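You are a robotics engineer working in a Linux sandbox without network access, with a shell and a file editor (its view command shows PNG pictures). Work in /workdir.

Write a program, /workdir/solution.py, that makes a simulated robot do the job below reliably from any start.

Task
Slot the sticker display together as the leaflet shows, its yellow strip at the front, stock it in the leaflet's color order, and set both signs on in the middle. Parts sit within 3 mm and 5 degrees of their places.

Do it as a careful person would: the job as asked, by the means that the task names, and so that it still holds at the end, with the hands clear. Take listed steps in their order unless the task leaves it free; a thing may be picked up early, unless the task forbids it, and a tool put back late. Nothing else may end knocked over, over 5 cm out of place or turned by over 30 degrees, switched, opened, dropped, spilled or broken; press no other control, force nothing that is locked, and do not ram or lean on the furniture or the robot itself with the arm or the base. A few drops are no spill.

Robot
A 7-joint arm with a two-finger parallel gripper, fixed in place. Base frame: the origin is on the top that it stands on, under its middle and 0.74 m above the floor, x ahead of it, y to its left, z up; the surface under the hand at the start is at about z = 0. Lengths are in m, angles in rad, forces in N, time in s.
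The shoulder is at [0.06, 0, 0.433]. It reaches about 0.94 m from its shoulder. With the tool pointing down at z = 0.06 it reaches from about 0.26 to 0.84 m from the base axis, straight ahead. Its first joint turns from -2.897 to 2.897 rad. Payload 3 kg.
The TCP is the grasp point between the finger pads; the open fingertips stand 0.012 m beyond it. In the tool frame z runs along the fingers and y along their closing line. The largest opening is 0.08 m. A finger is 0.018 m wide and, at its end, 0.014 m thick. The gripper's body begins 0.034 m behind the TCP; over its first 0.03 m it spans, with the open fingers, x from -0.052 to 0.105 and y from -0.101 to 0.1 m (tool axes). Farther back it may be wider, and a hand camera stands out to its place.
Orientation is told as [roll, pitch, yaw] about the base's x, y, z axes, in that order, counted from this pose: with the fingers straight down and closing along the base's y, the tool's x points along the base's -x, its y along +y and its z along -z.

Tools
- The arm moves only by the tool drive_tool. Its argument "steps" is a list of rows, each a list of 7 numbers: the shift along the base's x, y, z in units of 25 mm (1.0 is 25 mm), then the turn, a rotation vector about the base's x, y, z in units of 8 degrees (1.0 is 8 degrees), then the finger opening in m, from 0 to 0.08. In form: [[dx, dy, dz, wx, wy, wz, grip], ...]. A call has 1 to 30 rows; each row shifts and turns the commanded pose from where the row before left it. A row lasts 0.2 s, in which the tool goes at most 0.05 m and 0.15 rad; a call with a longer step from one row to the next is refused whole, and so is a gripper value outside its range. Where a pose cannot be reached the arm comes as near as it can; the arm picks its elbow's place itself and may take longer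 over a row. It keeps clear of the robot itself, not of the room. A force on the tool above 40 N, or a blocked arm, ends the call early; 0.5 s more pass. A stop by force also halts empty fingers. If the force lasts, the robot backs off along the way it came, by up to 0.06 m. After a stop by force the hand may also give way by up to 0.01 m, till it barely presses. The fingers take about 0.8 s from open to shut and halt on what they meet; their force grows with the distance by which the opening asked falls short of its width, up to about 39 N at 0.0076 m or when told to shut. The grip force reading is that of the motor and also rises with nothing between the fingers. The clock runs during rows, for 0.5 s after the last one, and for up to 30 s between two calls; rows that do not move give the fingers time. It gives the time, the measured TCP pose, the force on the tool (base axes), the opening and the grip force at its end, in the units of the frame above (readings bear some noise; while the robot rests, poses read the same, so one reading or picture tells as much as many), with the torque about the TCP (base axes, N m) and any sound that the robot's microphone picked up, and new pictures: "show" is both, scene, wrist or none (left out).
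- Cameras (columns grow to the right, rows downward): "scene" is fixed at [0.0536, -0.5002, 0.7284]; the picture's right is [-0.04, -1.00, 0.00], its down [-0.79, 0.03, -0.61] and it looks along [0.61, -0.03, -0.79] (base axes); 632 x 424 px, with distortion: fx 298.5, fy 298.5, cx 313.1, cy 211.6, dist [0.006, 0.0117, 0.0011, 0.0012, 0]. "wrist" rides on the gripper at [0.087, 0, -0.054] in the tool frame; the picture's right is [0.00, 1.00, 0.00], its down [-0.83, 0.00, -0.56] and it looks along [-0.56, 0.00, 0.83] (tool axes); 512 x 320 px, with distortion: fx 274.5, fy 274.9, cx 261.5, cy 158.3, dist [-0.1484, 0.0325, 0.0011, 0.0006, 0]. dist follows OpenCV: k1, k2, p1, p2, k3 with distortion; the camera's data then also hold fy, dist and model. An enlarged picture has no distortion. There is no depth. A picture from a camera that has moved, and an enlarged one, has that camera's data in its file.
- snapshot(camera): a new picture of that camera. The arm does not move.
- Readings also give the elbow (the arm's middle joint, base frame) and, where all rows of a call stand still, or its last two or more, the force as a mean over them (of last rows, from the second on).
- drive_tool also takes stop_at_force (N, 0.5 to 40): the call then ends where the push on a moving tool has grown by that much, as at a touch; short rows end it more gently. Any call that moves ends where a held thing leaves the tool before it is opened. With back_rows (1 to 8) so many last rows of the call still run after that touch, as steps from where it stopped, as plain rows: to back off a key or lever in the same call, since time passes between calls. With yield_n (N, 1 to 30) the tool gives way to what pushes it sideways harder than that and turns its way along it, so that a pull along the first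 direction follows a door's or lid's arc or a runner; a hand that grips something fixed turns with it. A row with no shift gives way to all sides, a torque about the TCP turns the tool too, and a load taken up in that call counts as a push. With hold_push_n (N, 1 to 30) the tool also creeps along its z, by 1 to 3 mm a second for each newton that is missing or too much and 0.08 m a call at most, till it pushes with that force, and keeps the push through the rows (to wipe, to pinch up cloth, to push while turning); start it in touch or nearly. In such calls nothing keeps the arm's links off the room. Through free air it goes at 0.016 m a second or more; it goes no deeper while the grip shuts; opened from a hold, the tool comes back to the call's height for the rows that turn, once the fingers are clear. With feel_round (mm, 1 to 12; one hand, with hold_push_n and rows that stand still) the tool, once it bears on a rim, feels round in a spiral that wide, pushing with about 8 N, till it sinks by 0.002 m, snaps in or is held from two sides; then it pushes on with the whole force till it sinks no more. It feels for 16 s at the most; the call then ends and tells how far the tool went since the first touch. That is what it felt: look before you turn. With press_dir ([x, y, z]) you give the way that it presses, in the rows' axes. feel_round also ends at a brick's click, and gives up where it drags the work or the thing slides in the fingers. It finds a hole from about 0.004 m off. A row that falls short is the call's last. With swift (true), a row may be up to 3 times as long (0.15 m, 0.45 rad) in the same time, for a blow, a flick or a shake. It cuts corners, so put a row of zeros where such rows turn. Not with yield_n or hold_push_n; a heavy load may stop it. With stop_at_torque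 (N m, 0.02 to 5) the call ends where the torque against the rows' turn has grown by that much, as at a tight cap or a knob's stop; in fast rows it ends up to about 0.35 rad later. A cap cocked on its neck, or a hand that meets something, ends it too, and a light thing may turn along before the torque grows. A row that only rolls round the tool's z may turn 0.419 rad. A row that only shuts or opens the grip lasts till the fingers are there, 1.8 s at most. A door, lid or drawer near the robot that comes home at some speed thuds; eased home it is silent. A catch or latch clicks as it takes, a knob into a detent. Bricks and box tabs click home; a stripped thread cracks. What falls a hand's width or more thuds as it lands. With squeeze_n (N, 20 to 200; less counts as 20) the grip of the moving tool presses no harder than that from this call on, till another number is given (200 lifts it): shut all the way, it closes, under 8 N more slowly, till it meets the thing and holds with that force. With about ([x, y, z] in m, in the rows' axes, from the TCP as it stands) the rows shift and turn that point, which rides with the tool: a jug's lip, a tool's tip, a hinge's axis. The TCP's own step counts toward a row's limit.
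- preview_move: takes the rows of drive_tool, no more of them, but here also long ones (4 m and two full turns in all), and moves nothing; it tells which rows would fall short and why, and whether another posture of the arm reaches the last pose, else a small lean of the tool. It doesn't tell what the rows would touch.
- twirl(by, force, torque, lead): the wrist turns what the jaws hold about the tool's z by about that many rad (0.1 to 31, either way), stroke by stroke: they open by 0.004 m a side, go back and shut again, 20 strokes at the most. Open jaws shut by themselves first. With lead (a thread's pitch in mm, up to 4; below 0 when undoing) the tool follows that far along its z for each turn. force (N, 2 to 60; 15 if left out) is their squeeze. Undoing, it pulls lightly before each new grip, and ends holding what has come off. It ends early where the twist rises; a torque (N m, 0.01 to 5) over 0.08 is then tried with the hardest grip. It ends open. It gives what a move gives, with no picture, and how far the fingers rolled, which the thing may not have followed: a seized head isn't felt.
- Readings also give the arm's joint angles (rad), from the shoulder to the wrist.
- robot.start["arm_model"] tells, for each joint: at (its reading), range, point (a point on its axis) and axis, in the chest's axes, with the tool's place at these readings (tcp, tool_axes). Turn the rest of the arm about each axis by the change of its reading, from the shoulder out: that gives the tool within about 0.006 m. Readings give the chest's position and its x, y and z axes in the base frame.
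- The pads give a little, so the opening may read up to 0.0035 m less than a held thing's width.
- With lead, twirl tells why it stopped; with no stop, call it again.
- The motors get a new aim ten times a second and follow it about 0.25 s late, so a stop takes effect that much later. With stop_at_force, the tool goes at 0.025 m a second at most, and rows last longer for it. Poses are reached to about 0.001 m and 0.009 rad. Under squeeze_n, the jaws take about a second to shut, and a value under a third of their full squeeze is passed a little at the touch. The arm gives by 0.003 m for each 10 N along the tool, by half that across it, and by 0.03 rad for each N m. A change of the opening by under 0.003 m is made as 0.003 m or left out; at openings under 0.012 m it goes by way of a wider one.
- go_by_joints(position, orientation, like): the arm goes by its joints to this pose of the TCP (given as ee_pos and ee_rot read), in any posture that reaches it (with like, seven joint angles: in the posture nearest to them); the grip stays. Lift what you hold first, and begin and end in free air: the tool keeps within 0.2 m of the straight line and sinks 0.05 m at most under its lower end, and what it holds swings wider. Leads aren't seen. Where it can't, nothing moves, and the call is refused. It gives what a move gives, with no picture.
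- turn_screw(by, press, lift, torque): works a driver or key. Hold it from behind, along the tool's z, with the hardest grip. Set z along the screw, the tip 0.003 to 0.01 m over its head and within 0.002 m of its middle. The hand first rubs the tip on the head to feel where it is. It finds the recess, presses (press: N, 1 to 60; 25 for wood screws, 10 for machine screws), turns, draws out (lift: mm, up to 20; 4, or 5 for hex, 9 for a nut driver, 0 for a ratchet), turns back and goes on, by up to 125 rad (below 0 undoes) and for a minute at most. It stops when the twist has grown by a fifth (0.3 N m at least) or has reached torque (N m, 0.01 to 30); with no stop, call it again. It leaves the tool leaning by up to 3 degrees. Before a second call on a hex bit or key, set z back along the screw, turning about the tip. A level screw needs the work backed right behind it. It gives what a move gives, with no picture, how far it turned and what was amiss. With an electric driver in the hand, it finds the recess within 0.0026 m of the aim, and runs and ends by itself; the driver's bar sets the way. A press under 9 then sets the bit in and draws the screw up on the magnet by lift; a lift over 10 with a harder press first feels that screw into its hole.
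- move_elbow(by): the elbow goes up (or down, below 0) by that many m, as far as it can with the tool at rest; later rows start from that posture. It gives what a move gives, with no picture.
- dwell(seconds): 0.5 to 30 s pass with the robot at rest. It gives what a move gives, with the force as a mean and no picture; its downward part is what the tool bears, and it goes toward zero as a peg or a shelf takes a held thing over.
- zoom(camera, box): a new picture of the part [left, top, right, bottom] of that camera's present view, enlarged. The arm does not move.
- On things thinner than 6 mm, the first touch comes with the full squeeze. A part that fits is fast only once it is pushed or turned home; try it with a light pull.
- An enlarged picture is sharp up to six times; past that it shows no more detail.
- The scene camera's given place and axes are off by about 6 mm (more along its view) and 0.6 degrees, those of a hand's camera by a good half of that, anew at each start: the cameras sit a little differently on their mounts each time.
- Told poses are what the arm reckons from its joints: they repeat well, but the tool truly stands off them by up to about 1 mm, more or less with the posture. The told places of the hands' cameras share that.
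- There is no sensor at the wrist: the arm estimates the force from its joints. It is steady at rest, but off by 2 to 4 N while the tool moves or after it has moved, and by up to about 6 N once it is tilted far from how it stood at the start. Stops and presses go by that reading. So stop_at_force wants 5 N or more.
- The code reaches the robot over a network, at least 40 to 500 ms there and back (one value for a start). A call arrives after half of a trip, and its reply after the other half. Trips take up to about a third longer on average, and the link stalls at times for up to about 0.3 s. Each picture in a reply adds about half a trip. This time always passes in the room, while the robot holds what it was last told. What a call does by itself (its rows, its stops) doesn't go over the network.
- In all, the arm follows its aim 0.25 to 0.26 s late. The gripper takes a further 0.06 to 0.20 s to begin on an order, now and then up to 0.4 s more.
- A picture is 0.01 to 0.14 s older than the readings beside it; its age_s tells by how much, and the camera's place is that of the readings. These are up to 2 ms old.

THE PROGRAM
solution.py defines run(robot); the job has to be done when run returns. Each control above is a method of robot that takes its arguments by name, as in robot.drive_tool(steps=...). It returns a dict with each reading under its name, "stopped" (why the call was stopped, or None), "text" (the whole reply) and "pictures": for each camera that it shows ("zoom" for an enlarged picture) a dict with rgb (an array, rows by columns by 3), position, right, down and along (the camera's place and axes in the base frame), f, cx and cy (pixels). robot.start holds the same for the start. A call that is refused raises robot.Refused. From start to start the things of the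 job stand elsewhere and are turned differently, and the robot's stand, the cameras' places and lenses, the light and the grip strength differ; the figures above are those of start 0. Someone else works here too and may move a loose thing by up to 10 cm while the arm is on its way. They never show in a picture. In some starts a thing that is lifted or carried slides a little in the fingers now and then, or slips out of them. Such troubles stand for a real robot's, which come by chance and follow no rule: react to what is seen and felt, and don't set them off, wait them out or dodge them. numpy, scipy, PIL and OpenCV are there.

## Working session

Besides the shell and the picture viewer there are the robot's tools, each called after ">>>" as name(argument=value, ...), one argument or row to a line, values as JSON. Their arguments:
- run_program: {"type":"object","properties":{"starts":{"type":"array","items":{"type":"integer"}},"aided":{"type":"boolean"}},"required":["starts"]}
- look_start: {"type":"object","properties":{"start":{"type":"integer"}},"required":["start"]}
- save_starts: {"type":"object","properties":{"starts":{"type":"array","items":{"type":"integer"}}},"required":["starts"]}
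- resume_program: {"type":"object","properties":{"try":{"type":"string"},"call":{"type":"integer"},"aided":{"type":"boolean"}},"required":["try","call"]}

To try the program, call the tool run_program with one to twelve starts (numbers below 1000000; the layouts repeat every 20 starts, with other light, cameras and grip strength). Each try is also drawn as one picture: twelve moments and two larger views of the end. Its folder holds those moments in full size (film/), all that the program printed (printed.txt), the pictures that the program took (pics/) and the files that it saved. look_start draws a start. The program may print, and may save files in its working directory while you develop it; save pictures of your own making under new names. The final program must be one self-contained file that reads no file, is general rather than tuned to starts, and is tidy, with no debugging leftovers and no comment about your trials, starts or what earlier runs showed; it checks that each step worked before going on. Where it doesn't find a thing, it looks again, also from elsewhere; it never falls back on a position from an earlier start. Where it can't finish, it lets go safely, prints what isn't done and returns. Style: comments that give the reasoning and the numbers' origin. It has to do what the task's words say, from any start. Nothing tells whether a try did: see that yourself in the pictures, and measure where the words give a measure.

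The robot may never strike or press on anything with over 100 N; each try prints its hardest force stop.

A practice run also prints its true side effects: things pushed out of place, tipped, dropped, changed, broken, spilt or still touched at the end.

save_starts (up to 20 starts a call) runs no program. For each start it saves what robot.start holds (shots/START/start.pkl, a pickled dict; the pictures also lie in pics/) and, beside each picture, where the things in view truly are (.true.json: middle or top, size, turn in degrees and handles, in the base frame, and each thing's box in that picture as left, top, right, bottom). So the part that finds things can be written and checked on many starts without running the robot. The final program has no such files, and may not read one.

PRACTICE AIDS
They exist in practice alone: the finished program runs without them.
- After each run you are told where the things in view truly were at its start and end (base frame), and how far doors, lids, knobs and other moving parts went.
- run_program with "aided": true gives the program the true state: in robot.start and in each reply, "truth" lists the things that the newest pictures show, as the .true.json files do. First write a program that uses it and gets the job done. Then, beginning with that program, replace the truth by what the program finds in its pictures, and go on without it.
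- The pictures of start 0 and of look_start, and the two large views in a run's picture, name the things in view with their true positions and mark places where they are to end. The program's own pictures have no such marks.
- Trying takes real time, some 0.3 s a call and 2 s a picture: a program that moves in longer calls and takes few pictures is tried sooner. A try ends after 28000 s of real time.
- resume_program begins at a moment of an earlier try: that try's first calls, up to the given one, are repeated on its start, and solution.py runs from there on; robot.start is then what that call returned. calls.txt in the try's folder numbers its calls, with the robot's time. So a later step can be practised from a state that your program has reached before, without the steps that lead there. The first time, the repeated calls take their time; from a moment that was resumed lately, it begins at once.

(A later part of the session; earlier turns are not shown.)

```bash
cd /workdir && wc -l src/*.py dev/*.py && cat dev/cfg.json && cat src/45_parts.py
```

```text
   260 src/10_geometry.py
   110 src/20_kit.py
   384 src/30_vision.py
   218 src/40_arm.py
   257 src/45_parts.py
   454 src/50_bench.py
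   121 src/55_plans.py
   459 src/60_job.py
    87 dev/dims.py
     9 dev/ed.py
    35 dev/ex1.py
    27 dev/ex2.py
    27 dev/ex3.py
    38 dev/ex4.py
     6 dev/gains.py
   180 dev/geom_old.py
   159 dev/hooks.py
    48 dev/lib0.py
    12 dev/mont.py
    50 dev/off.py
    40 dev/replay.py
    32 dev/samples.py
    16 dev/slides.py
    15 dev/tries.py
    34 dev/util.py
    12 dev/vis.py
  3090 total
{"real": 6600, "scene": 0, "resume": []}
# ----------------------------------------------------------------------------
# The parts: where each goes, how it may be gripped, and the way in
# ----------------------------------------------------------------------------

class Grasp(collections.namedtuple("Grasp", "tool width cost roll face", defaults=[0.0, None])):
    """The tool's pose in the part's frame, once the fingers are shut.

    roll (rad, about the tool's x): the hand comes down leaning to one side, and the pads tip the part
    over by that much as they close. face: of a plate that is held by its edges, the normal toward the hand.
    """

    def leaving(self, pose):
        """The shift that takes the open fingertips off the edges of a plate at this pose."""
        return np.eye(4) if self.face is None else frame(0.015 * pose[:3, :3] @ self.face)

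    def over(self, pose, back=0.0):
        """The tool as it is about to grip the part at this pose, or so far back: as straight up as the gripped faces allow."""
        across = (pose @ self.tool)[:3, 1]
        return shift(*back * unit(EZ - across[2] * across)) @ pose @ self.tool @ turn(EX, self.roll)

    @property
    def gap(self):
        """Wide enough to clear the part. Under 12 mm the fingers would swing wider on their way."""
        return max(self.width + 0.006, 0.0122)

    @property
    def entry_gap(self):
        return self.gap + 2.5 * TIP * abs(np.tan(self.roll))


class Way(collections.namedtuple("Way", "points rims nudges")):
    """How a part comes down to a place, in mm from there and in the display's axes.

    points: x, y, z and maybe a tilt about x (degrees). They keep it off what is beside it for as long as can be.
    rims: the heights at which it may land on something. nudges: the shifts to try then, each both ways.
    """

    def frames(self, top=np.inf):
        """The ends of the rows from this height on. The arm stops 0.25 s late and gives by 1 mm for 2.6 N,
        so near a rim and at the bottom it goes 1.3 mm a row: that keeps a touch near 10 N."""
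        points = np.array([(*point, 0)[:4] for point in self.points[::-1]], float)
        heights = [*points[:, 2], *(rim + 1.8 - 1.3 * k for rim in (*self.rims, 0) for k in range(6))]
        z = np.unique(np.minimum(heights, top))[::-1]
        x, y, _, tilt = (np.interp(z, points[:, 2], column) for column in points.T)
        return twist(np.c_[x * MM, y * MM, z * MM, np.outer(tilt * DEG, EX)])


STRAIGHT_DOWN = Way([(0, 0, 8)], (5, -5), ())     # onto the mat, from 7 mm too early to 10 mm too late
INTO_HOLDER = Way([(0, 0, 15)], [10], np.outer((1.2, 2.4, 3.6, 4.8), EY))     # it has 1.8 mm to spare


def grasps_at(spot, closing, width, angles=(0,), ahead=0, cost=0.0, inward=-EZ):
    """Grasps from above (or along inward), swung by these angles (degrees) about the closing line, with
    the camera on either side. The TCP lies at the spot (mm), or so far from it toward the camera."""
    grasps = []
    for angle, y in itertools.product(angles, (closing, -closing)):
        z = apply(turn(closing, angle * DEG), inward)
        x = np.cross(y, z)
        grasps.append(Grasp(frame((spot + ahead * x) * MM, np.transpose([x, y, z])), width * MM, cost))
    return grasps


def box_grasps():
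    """Across each pair of faces and from all round, so that a box that lies can be fetched and stood up.
    With the TCP 4.5 mm under its top, the fingertips just clear the rail behind a pocket. Over its broad
    face the TCP stays 1.5 mm outside, or leaning fingertips would reach the table."""
    grasps, half = [], np.array([23, 8.5, 32])
    for closing, outward, inset in itertools.product(np.eye(3), itertools.product((-1, 0, 1), repeat=3), (4.5, 1)):
        outward = np.array(outward)
        spot = 32 * EZ + outward * (half - [inset, -1.5, inset])
        if outward.any() and not outward @ closing and (inset > 1 or not outward[1]) and (outward[1] or not closing[2]):
            # Whatever leaves less of the pads on the box costs.
            cost = 0.5 * (inset == 1) + 0.1 * (abs(outward).sum() > 1) + 0.8 * abs(outward[1]) + 0.3 * closing[2]
            grasps += grasps_at(spot, closing, 2 * half @ closing, range(-45, 46, 15), cost=cost, inward=-unit(outward))
    return grasps


def dip(angle):
    """How far (mm) the fingertips' lowest corner is under the TCP, with the hand swung by so many degrees."""
    return 12 * np.cos(angle * DEG) + 9 * abs(np.sin(angle * DEG))


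def clear_of(shape, grasps):
    """Those grasps that keep the hand's body off the part."""
    return [grasp for grasp in grasps
            if distances_to_blocks(apply(inverse(grasp.tool), shape.skin), hand_blocks(grasp.width)[8:]).min() > 0.003]


def along_top(shape, height, width, offsets, angles=(0,), ahead=0):
    """Grasps across a part's top edge, the fingertips as deep as with the upright TCP at this height."""
    return clear_of(shape, [grasp for x, angle in itertools.product(offsets, angles) for grasp in grasps_at(
        x * EX + (height - 12 + dip(angle)) * EZ, EY, width, [angle], ahead, abs(x) / 50)])


def by_edges(shape, spots, closing, width, angles=(0, -25, 25, -45, 45)):
    """Grasps for a part that has fallen on its face, at these x and z: the fingertips 15 mm deep, or 0.8 mm
    off the floor. The angles count toward the part's top, or else toward its right end. Swung by 45 degrees
    one way as it picks and the other way as it puts, the hand turns the part through a right angle."""
    grasps, thickness = [], shape.size[1] / MM
    for face, (x, z), angle in itertools.product((EY, -EY), spots, angles):
        spot = x * EX + z * EZ + face * (max(0.8, thickness - 15) - thickness / 2 + dip(angle))
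        swing = angle * np.cross(closing, face).sum()
        grasps += [grasp._replace(face=face if thickness < 15 else None) for grasp in grasps_at(
            spot, closing, width, [swing], cost=0.5 + np.linalg.norm(spot - shape.middle / MM) / 100, inward=-face)]
    return clear_of(shape, grasps)


def rough_grasps(part, floor):
    """For a part that leans on something: level grasps across it, wherever it is narrow enough."""
    points, grasps = apply(part.pose, part.shape.skin) / MM, []
    for along in unit(part.pose[:3, :3].T * [1, 1, 0])[abs(part.pose[2, :3]) < 0.7]:
        closing, stations = np.cross(EZ, along), points @ along
        for station, angle in itertools.product(np.arange(stations.min() + 9, stations.max() - 8, 12), (0, -25, 25)):
            slab = points[abs(stations - station) < 9]
            sides = slab[np.argsort(slab @ closing)[[0, -1]]]
            tips = max(sides[:, 2].min() - 4, floor / MM + 0.8)
            spot = station * along + (sides @ closing).mean() * closing + (tips + dip(angle)) * EZ
            grasps += grasps_at(spot, closing, np.ptp(sides @ closing), [angle], cost=abs(station - stations.mean()) / 50)
    return clear_of(part.shape, [grasp._replace(tool=inverse(part.pose) @ grasp.tool) for grasp in grasps if grasp.gap < OPEN])


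def stance(shape, turned):
    """The shape so turned, with its middle above the origin and its underside at zero."""
    return shift(*-apply(turned, shape.middle)[:2], -apply(turned, shape.vertices)[:, 2].min()) @ turned


UPRIGHT = np.eye(4)
ON_FACE, ON_END = ([turn(axis, np.pi / 2), turn(-axis, np.pi / 2)] for axis in (EX, EY))


class Part(Thing):
    """A piece of the kit.

    place: where it ends, in the display's frame (mm). turns: the ways round that it may sit there (degrees).
    holder: what it first stands in. firm: whether it bears the gripper's full squeeze.
    """

    def __init__(self, name, shape, grasps, place=None, way=None, turns=(0, 180), holder=None, firm=False):
        super().__init__(name, shape)
        self.grasps, self.place, self.way, self.turns, self.firm = grasps, place, way, turns, firm
        self.holder = holder and Thing("holder", holder)
        self.falls = [ON_FACE[0], ON_END[0]]    # how else it may come to rest, but for what looks alike
        self.rests = [UPRIGHT, *ON_FACE]        # how it may be set down on its way
        self.may_lie = False    # whether to reckon with those falls
        self.twin = None        # turns it into a pose that only its print, notches or holes tell from its own
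        self.holes = None       # a shape of those holes alone
        self.bother = 3         # what it costs, in carries, to move it out of the way
        self.carrier = None     # the rail that a sign sits on
        self.in_doubt = False   # whether it needs a close look before it is gripped
        self.placed = False
        self.last_seen = None   # where it was when it was lost from sight

    @property
    def upright(self):
        return self.pose[2, 2] > 0.99

    @property
    def stances(self):
        return [stance(self.shape, turned) for turned in [UPRIGHT] + self.falls * self.may_lie]

    def turned_over(self, axis, angle):
        return frame(self.shape.middle) @ turn(axis, angle * DEG) @ frame(-self.shape.middle)


NUDGES = (0.6 * EY, 0.6 * EX, 1.2 * EY, 1.2 * EX)


def step(name, tier):
    """One that has fallen on its face is stood on its end first, and from there laid on its holes."""
    height = RISE * (tier + 1)
    shape, offsets = step_shape(height), (0, -15, 15, -30, 30, -45, 45)
    grasps = along_top(shape, height - 3, 23.7, offsets, (-45, *range(-40, 41, 10), 45))
    # Between the robot's slab and the leaflet, a step may leave the hand no room unless that leans aside.
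    grasps += [grasp._replace(roll=roll * DEG, cost=grasp.cost + 1 + abs(roll) / 10) for roll in (-20, -12, 12, 20)
               for grasp in along_top(shape, height - 3, 23.7, (0, -20, 20, -40, 40), range(-30, 31, 15))]
    grasps += by_edges(shape, [(x, height / 2) for x in (0, -30, 30, -58, 58)], EZ, height)
    way = Way([(0, 3 * tier, RISE + 4), (0, 3 * tier, PEG_HEIGHT + 5), (0, 0, PEG_HEIGHT + 3)], [PEG_HEIGHT], NUDGES)
    part = Part(name, shape, grasps, (0, PEG_Y[tier], 0), way, firm=True)
    part.rests += ON_END
    if not tier:        # it is square in section
        part.twin, part.holes = part.turned_over(EX, 90), step_shape(height, holes_only=True)
    return part


def side(name, sign):
    """It is gripped in its tall half, as low as the hand's body allows over the top. A push on its far end
    would swivel it between the pads, so it dips its back corner into the slot first (by 2.5 mm, at 3 degrees),
    and the slot then guides the rest."""
    shape, grasps = side_shape(), grasps_at(22 * EX + 76 * EZ, EY, 6)
    for tier in (1, 2, 3):      # if it has fallen: between a riser and the back edge
        riser = RAIL_Y[tier] - 8
        grasps += by_edges(shape, [((riser + 50) / 2, 19 + RISE * tier)], EX, 50 - riser)
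    way = Way([(3 * sign, -1.5, SLOT_DEPTH + 2 * RISE + 6, -3), (3 * sign, -1.5, 16, -3), (0, -1.5, 14, -3),
               (0, -1.5, 8.5, -3), (0, 0.3, 6.5, -3), (0, 0.3, 3)], (SLOT_DEPTH + 2.5, 5),
              (0.6 * EX, 1.2 * EX, 1.2 * EY, 1.8 * EX))
    part = Part(name, shape, grasps, (sign * SIDE_X, 0, -SLOT_DEPTH), way, [90], holder_shape(70), True)
    part.falls = ON_FACE
    return part


def rail(name, tier):
    """The fingertips stay over its holder (10 mm high). Off the middle, the camera sees its near end.
    One that has fallen on its face is stood on its end in a holder, and taken from there by its upper corner."""
    height, grip = (46, 42) if tier == 3 else (22, 24)
    shape = rail_shape(height)
    grasps = (along_top(shape, grip, 5, (0, -20, 20, -40, 40), range(-30, 31, 10), ahead=12)
              + along_top(shape, height - 2, 5, [-72], [-45]) + along_top(shape, height - 2, 5, [72], [45])
              + by_edges(shape, [(x, height / 2) for x in (0, -30, 30, -58, 58)], EZ, height))
    part = Part(name, shape, grasps, (0, RAIL_Y[tier], min(tier, 2) * RISE),
                Way([(0, 0, height + 4)], (height, height / 2), NUDGES), holder=holder_shape(118), firm=True)
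    part.twin = part.turned_over(EY, 180)
    return part


def frame_parts():
    """In the leaflet's order."""
    return [step("low step", 0), step("high step", 1), side("left side", -1), side("right side", 1),
            *map(rail, ("front rail", "middle rail", "rear rail", "back panel"), range(4))]


def signs():
    # The small sign is gripped by its ends: across it, the hand's body would meet the back panel.
    shape, swings, nudges = sign_shape("red", 10, 36, 31, (22.5, 10, 10)), range(-40, 41, 20), np.outer((0.5, 1, 1.5, 2), EY)
    grasps = (grasps_at(31 * EZ, EX, 36, swings) + grasps_at(35 * EZ, EX, 36, swings, cost=0.3)
              + grasps_at(35 * EZ, EY, 3, swings, cost=0.3) + by_edges(shape, [(0, 22)], EX, 36, (0, 45)))
    small = Part("small sign", shape, grasps, (0, RAIL_Y[0], 22 - 10), Way([(0, 0, 13)], [10], nudges))
    # If the header has fallen, only its foot fits between the fingers. Leaning, they just pass the board
    # as they pick it up, and just clear the mat as they stand it there.
    shape = sign_shape("amber", 16, 130, 81, (53, 94, 30))
    grasps = (along_top(shape, 76, 3, (0, -20, 20), range(-30, 31, 10))
              + by_edges(shape, [(0, 8)], EX, 30, [0]) + by_edges(shape, [(0, 15.5)], EX, 30, [45]))
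    header = Part("header sign", shape, grasps, (0, RAIL_Y[3], 94 - 16), Way([(0, 2, 38), (0, 2, 21), (0, 0, 19)], [16], nudges))
    return small, header


def boxes():
    grasps = box_grasps()
    stock = {colour: Part(colour + " box", box_shape(colour), grasps) for colour in BOX_COLOURS}
    for box in stock.values():
        box.may_lie, box.twin, box.bother = True, box.turned_over(EY, 180), 1.5
        box.rests += ON_END
    return stock


def assign(box, row, column):
    """Gives a box its place. Rows count from the front and columns from the left; a row is stocked from the right."""
    # A row has 5 mm to spare, and most of that is kept for the last box to go in. A sign's foot reaches
    # 1.6 mm into the middle of the front pocket and of the back one, so those rows stand off it.
    box.place = ((column - 1) * BOX_PITCH + (0.2, 0.8, 0.4)[column], (RAIL_Y[row] + RAIL_Y[row + 1]) / 2 + 0.6 * (1 - row), row * RISE)
    # It passes its neighbour's top at 64 mm, the side and the rail behind it at 46, the rail before it at 22.
    x, y = -2.5 * (column > 0), -1.5 + 0.6 * (row == 2)
    inward = EX if column == 0 else -EX
    box.way = Way([(-2.5, y, 68), (-2.5, y, 53), (x, y, 50), (x, y, 32), (x, 0, 28), (x, 0, 15), (0, 0, 10)],
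                  (46, 22), (inward, EY, 2 * inward))
    return box
```

```bash
cd /workdir && cat src/10_geometry.py src/20_kit.py
```

```text
import collections
import contextlib
import functools
import itertools

import cv2
import numpy as np
from scipy.ndimage import distance_transform_edt, maximum_filter1d
from scipy.optimize import linear_sum_assignment
from scipy.spatial import ConvexHull
from scipy.spatial.transform import Rotation

MM = 0.001
DEG = np.pi / 180
EX, EY, EZ = np.eye(3)


# ----------------------------------------------------------------------------
# Frames: 4 x 4 matrices, metres
# ----------------------------------------------------------------------------

def frame(origin=(0, 0, 0), axes=None):
    T = np.eye(4)
    T[:3, 3] = origin
    if axes is not None:
        T[:3, :3] = axes
    return T


def shift(x=0.0, y=0.0, z=0.0):
    return frame((x, y, z))


def turn(axis, angle):
    return frame(axes=Rotation.from_rotvec(np.asarray(axis, float) * angle).as_matrix())


def twist(six):
    """The frame for a shift (three numbers) and a rotation vector (three more); or many at once."""
    six = np.array(six, float)
    T = np.zeros(six.shape[:-1] + (4, 4))
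    T[..., :3, :3] = Rotation.from_rotvec(six[..., 3:].reshape(-1, 3)).as_matrix().reshape(T[..., :3, :3].shape)
    T[..., :3, 3], T[..., 3, 3] = six[..., :3], 1
    return T


def untwist(T):
    return np.r_[T[:3, 3], Rotation.from_matrix(T[:3, :3]).as_rotvec()]


def inverse(T):
    # Not by the transpose: with that, rounding errors would treble at each refit of a pose.
    return np.linalg.inv(T)


def apply(T, points):
    return np.asarray(points, float) @ T[:3, :3].T + T[:3, 3]


def unit(v):
    v = np.asarray(v, float)
    return v / np.maximum(np.linalg.norm(v, axis=-1, keepdims=True), 1e-12)


def heading(v):
    return np.arctan2(v[1], v[0])


def apart(A, B):
    """Distance and angle between two frames."""
    six = untwist(inverse(A) @ B)
    return np.linalg.norm(six[:3]), np.linalg.norm(six[3:])


def between(A, B, share):
    """The frame that share of the way from A to B, on a straight line and the short way round."""
    spin = Rotation.from_matrix(B[:3, :3] @ A[:3, :3].T).as_rotvec()
    return frame(A[:3, 3] + share * (B[:3, 3] - A[:3, 3]),
                 Rotation.from_rotvec(share * spin).as_matrix() @ A[:3, :3])


def corners_of(low, high):
    return np.array(list(itertools.product(*zip(low, high))), float)


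def distances_to_blocks(points, blocks):
    """From each point to the nearest block (low and high corner); zero if it lies inside."""
    outside = np.maximum(0, np.maximum(blocks[:, None, 0] - points, points - blocks[:, None, 1]))
    return np.sqrt((outside ** 2).sum(2).min(0))


def scatter(count, dimensions):
    """Evenly spread points in the unit square or cube (an additive recurrence: no grid, no clumps)."""
    root = 2.0
    for _ in range(20):
        root = (1 + root) ** (1 / (dimensions + 1))
    return (0.5 + np.outer(np.arange(count), root ** -np.arange(1, dimensions + 1.0))) % 1


class Shape:
    """A rigid thing in its own frame, built in millimetres and kept in metres.

    It has four descriptions: points along its edges and coloured specks on its faces (both
    are matched with pictures), convex solids (they hide what is behind them) and points on
    its skin (for clearances).
    """

    def __init__(self, colour, speck_area=4.0):
        self.colour = colour
        self.speck_area = speck_area
        self.edge_step = 0.4 * speck_area ** 0.5
        # One row per edge point: place, direction, the normals of the two faces that meet
        # there, and the way to the brighter side where that is known.
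        self.edges = np.zeros((0, 5, 3))
        self.specks = np.zeros((0, 2, 3))     # place and normal
        self.paints = np.zeros(0, "U8")       # each speck's colour
        self.solids = []
        self.skin = np.zeros((0, 3))
        self.vertices = np.zeros((0, 3))

    def edge(self, a, b, normal, other, bright=(0, 0, 0)):
        count = max(1, int(np.linalg.norm(b - a) / self.edge_step))
        rows = np.empty((count, 5, 3))
        rows[:, 0] = (a + np.outer((np.arange(count) + 0.5) / count, b - a)) * MM
        rows[:, 1:] = [unit(b - a), normal, other, bright]
        self.edges = np.concatenate([self.edges, rows])

    @staticmethod
    def within(outline, normal, points):
        flat = np.delete(np.eye(3), np.argmax(abs(normal)), axis=1)
        polygon = (outline @ flat).astype(np.float32)
        return np.array([cv2.pointPolygonTest(polygon, tuple(p), False) >= 0 for p in points @ flat], bool)

    def face(self, outline, normal):
        outline = np.array(outline)
        u = unit(outline[1] - outline[0]) if len(outline) == 4 else np.eye(3)[np.argmin(abs(normal))]
        axes = np.array([u, np.cross(normal, u)])
        flat = (outline - outline[0]) @ axes.T
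        size = np.ptp(flat, axis=0)
        points = outline[0] + (flat.min(0) + size * scatter(round(size.prod() / self.speck_area), 2)) @ axes
        points = points[self.within(outline, normal, points)]
        rows = np.stack([points * MM, np.tile(normal, (len(points), 1))], 1)
        self.specks = np.concatenate([self.specks, rows])
        self.paints = np.append(self.paints, [self.colour] * len(points))

    def solid(self, vertices):
        vertices, step = np.array(vertices, float), 2 * self.speck_area ** 0.5
        hull = ConvexHull(vertices)
        self.solids.append(np.unique(np.round(hull.equations, 6), axis=0) * [1, 1, 1, MM])
        self.vertices = np.concatenate([self.vertices, vertices * MM])
        points = [self.skin / MM, vertices]
        for triangle in vertices[hull.simplices]:
            a, b, c = min(itertools.permutations(triangle), key=lambda t: np.linalg.norm(t[2] - t[1]))
            for s in np.linspace(0, 1, int(np.linalg.norm(b - a) / step) + 2):
                p, q = a + s * (b - a), a + s * (c - a)
                points.append(np.linspace(p, q, int(np.linalg.norm(q - p) / step) + 2))
        points = np.concatenate(points)
        _, first = np.unique(np.round(points / (0.7 * step)), axis=0, return_index=True)
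        self.skin = np.concatenate([points[first], vertices]) * MM
        return self

    def prism(self, outline, low, high, axis):
        """Edges and faces of an anticlockwise outline drawn out along x (0), y (1) or z (2)."""
        u, v = np.delete(np.eye(3), axis, axis=0)
        w = np.eye(3)[axis]
        points = [a * u + b * v for a, b in outline]
        steps = [np.subtract(q, p) for p, q in zip(outline, outline[1:] + outline[:1])]
        normals = [unit(d[1] * u - d[0] * v) for d in steps]
        for i, p in enumerate(points):
            q = points[(i + 1) % len(points)]
            self.face([p + low * w, q + low * w, q + high * w, p + high * w], normals[i])
            self.edge(p + low * w, q + low * w, normals[i], -w)
            self.edge(p + high * w, q + high * w, normals[i], w)
            if normals[i] @ normals[i - 1] < 0.9:
                self.edge(p + low * w, p + high * w, normals[i], normals[i - 1])
        self.face([p + low * w for p in points], -w)
        self.face([p + high * w for p in points], w)
        return self

    def block(self, low, high):
        (x0, y0, z0), (x1, y1, z1) = low, high
        return self.prism([(x0, y0), (x1, y0), (x1, y1), (x0, y1)], z0, z1, 2).solid(corners_of(low, high))

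    def plate(self, lower, upper, thickness):
        """A sheet in the x-z plane between two profiles, both given from left to right."""
        self.prism(lower + upper[::-1], -thickness / 2, thickness / 2, 1)
        cuts = sorted({x for x, _ in lower + upper})
        for x0, x1 in zip(cuts, cuts[1:]):
            self.solid([(x, y, np.interp(x + nudge, *zip(*profile)))
                        for x, nudge in ((x0, 1e-6), (x1, -1e-6)) for profile in (lower, upper)
                        for y in (-thickness / 2, thickness / 2)])
        return self

    def mark(self, outline, normal, colour, brightness=0):
        """Print or a hole on a face. No colour: any will do. Its rim counts as an edge where the
        inside is known to be brighter (1) or darker (-1) than the outside."""
        outline = np.array(outline, float)
        on = np.nonzero((self.specks[:, 1] @ normal > 0.9)
                        & (abs((self.specks[:, 0] / MM - outline[0]) @ normal) < 0.5))[0]
        self.paints[on[self.within(outline, normal, self.specks[on, 0] / MM)]] = colour
        for a, b in zip(outline, np.roll(outline, -1, axis=0)) if brightness else ():
            inward = np.cross(normal, unit(b - a))
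            self.edge(a, b, normal, normal, brightness * inward * np.sign(inward @ (outline.mean(0) - a)))
        return self

    def colours(self):
        return [self.colour] + sorted(set(self.paints) - {self.colour, ""})

    def probes(self):
        return Probes(self)

    def corners(self):
        return corners_of(self.vertices.min(0), self.vertices.max(0))

    @property
    def size(self):
        return np.ptp(self.vertices, axis=0)

    @property
    def middle(self):
        return self.corners.mean(0)


class Probes:
    """Places at which a picture is asked about a shape: the specks, which should show their
    colour, and a halo 2 mm outside the edges, which should not where an edge is the outline."""

    def __init__(self, shape):
        specks, paints = shape.specks[shape.paints != ""], shape.paints[shape.paints != ""]
        halo = shape.edges[:, 0] + 2 * MM * unit(shape.edges[:, 2] + shape.edges[:, 3])
        hull = ConvexHull(shape.vertices).equations
        outer = ((halo @ hull[:, :3].T + hull[:, 3]).max(1) > MM) & ~shape.edges[:, 4].any(1)
        self.place = np.r_[specks[:, 0], halo[outer]].astype(np.float32)
        self.normals = [np.r_[specks[:, 1], shape.edges[outer, k]].astype(np.float32) for k in (2, 3)]
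        self.paint = np.r_[[shape.colours.index(paint) for paint in paints], [0] * outer.sum()]
        self.sign = np.r_[[1] * len(specks), [-1] * outer.sum()].astype(np.float32)
        # The halo counts as a band 3 mm wide.
        self.area = np.where(self.sign > 0, shape.speck_area, 3 * shape.edge_step).astype(np.float32) * MM ** 2

    def cover(self, eyes, pick=slice(None)):
        """The area that each probe stands for, as seen from each eye."""
        place = self.place[pick]
        first, second = (eyes @ n[pick].T - (place * n[pick]).sum(1) for n in self.normals)
        distance = np.sqrt((eyes ** 2).sum(1)[:, None] - 2 * eyes @ place.T + (place ** 2).sum(1))
        return self.area[pick] * np.where(self.sign[pick] > 0, np.maximum(first, 0) / distance, first * second < 0)


def oblong(centre, length, width, u=EX, v=EY):
    return [np.array(centre) + i * length / 2 * u + j * width / 2 * v
            for i, j in ((-1, -1), (1, -1), (1, 1), (-1, 1))]


def circle(centre, radius, u=EX, v=EY, count=20):
    return [np.array(centre) + radius * (np.cos(a) * u + np.sin(a) * v)
            for a in np.arange(count) * 2 * np.pi / count]


# ----------------------------------------------------------------------------
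# The kit. All sizes (mm) were measured in enlarged pictures of its parts.
# A part's frame sits under its middle, x along it, z up. The display's frame sits on the
# middle of the base's top, x to the right and y to the back as seen from the yellow strip.
# ----------------------------------------------------------------------------

# Brown is sought before orange: it may pass for orange, but not the other way round.
BOX_COLOURS = ("red", "brown", "orange", "yellow", "green", "teal", "blue", "purple", "pink")
MAT_HEIGHT = 9
BASE_HEIGHT = 18
SIDE_X = 74.55                                # the two slots
SLOT_DEPTH = 8
PEG_Y = (-2.5, 22.0)                          # low step, high step
PEG_HEIGHT = 9
RAIL_Y = (-36.75, -12.25, 12.25, 36.75)       # the sides' notches; the last takes the back panel
RISE = 24                                     # from one tier to the next
BOX_PITCH = 47


def base_shape():
    shape = Shape("wood", 9.0).block((-100, -68, -BASE_HEIGHT), (100, 68, 0))
    for x in (-SIDE_X, SIDE_X):
        shape.mark(oblong((x, 0, 0), 7.3, 101.1), EZ, "", -1)
    shape.mark(oblong((0, -59.55, 0.4), 150.1, 10.9), EZ, "", -1)
    return shape.mark(oblong((0, -59.55, 0.4), 146.9, 7.8), EZ, "yellow", 1)


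def step_shape(height, holes_only=False):
    ends = (-70.75, -11.85, 0), (70.75, 11.85, height)
    shape = Shape("wood").solid(corners_of(*ends)) if holes_only else Shape("wood").block(*ends)
    for x in (-45, 45):
        shape.mark(circle((x, 0, 0), 3.5), -EZ, "", -1).mark(circle((x, 0, height), 3.5), EZ, "", -1)
    return shape


def side_shape():
    upper = []
    for tier, x in enumerate(RAIL_Y):
        top, floor = 30 + RISE * tier, 19 + RISE * tier if tier < 3 else 79
        upper += [(x - 8, top)] if tier else [(-50, top - 3), (-47, top)]
        upper += [(x - 4.4, top), (x - 2.9, top - 1.5), (x - 2.9, floor), (x + 2.9, floor), (x + 2.9, top - 1.5)]
    upper += [(x + 4.4, top), (46, top), (50, top - 4)]
    return Shape("mint").plate([(-50, 2), (-48, 0), (48, 0), (50, 2)], upper, 6)


def rail_shape(height):
    half = [(69.6, 0), (71.1, 1.5), (71.1, height / 2), (77.9, height / 2), (77.9, 1.5), (79.4, 0),
            (86.5, 0), (89.5, 3)]
    upper = [(-89.5, height - 3), (-86.5, height), (86.5, height), (89.5, height - 3)]
    return Shape("white").plate([(-x, z) for x, z in half[::-1]] + half, upper, 5)


def holder_shape(length):
    """The two bars between which a side or a rail stands on the mat."""
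    shape = Shape("wood").solid(corners_of((-length / 2, 3.4, 0), (length / 2, 10, 10)))
    return shape.solid(corners_of((-length / 2, -10, 0), (length / 2, -3.4, 10)))


def box_shape(colour):
    shape = Shape(colour).block((-23, -8.5, 0), (23, 8.5, 64))
    for normal in (EY, -EY):
        # The white ring lies nearer the top, so it tells which end is up.
        shape.mark(circle(8.5 * normal + 41 * EZ, 17.5, EX, EZ), normal, "white", 1)
        shape.mark(circle(8.5 * normal + 41 * EZ, 11.5, EX, EZ), normal, "")
        shape.mark(oblong(8.5 * normal + 12 * EZ, 38, 8, EX, EZ), normal, "")
    return shape


def sign_shape(colour, leg, width, height, picture):
    """A board 3 mm thick on a forked foot."""
    shape = Shape(colour, width / 36).block((-width / 2, -1.5, leg + 3), (width / 2, 1.5, height))
    shape.prism([(-4.1, 0), (-2.9, 0), (-2.9, leg), (2.9, leg), (2.9, 0), (4.1, 0), (4.1, leg + 3), (-4.1, leg + 3)],
                -15, 15, 0)
    for y0, y1, z0 in ((-4.1, -2.9, 0), (2.9, 4.1, 0), (-2.9, 2.9, leg)):
        shape.solid(corners_of((-15, y0, z0), (15, y1, leg + 3)))
    for normal in (EY, -EY):
        shape.mark(oblong(1.5 * normal + picture[0] * EZ, *picture[1:], EX, EZ), normal, "")
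    return shape


PLAN_MIDDLE = np.array([151, 0, 44.7])    # the leaflet's view from above: where it is, and its scale
PLAN_SCALE = 0.45


def leaflet_shape():
    """An A3 sheet, with twelve drawings in three rows; it is read from its -y side."""
    shape = Shape("white", 36.0).block((-210, 0, 0), (210, 3, 297))
    for x, z in itertools.product((-151, -50, 50, 151), (45, 131, 217)):
        shape.mark(oblong((x, 0, z), 70, 54, EX, EZ), -EY, "")
    shape.mark(oblong(PLAN_MIDDLE, 200 * PLAN_SCALE, 136 * PLAN_SCALE, EX, EZ), -EY, "wood", -1)
    return shape.mark(oblong(PLAN_MIDDLE, 179 * PLAN_SCALE, 84 * PLAN_SCALE, EX, EZ), -EY, "")


def mat_shape():
    return Shape("mat", 100.0).block((-380, -180, -1), (380, 180, 0))


def table_shape():
    """The wood round the mat, in the mat's frame."""
    shape = Shape("wood", 1e5)
    for side in (-1, 1):
        shape.solid(corners_of((side * 378, -2000, -2), (side * 2000, 2000, -1)))
        shape.solid(corners_of((-2000, side * 178, -2), (2000, side * 2000, -1)))
    return shape


def pedestal_shape():
    """The robot's own slab and column, in the base frame."""
    shape = Shape("black", 25.0).solid(corners_of((-215, -135, 0), (150, 225, 103)))
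    return shape.solid(corners_of((-110, -90, 103), (130, 90, 300)))
```

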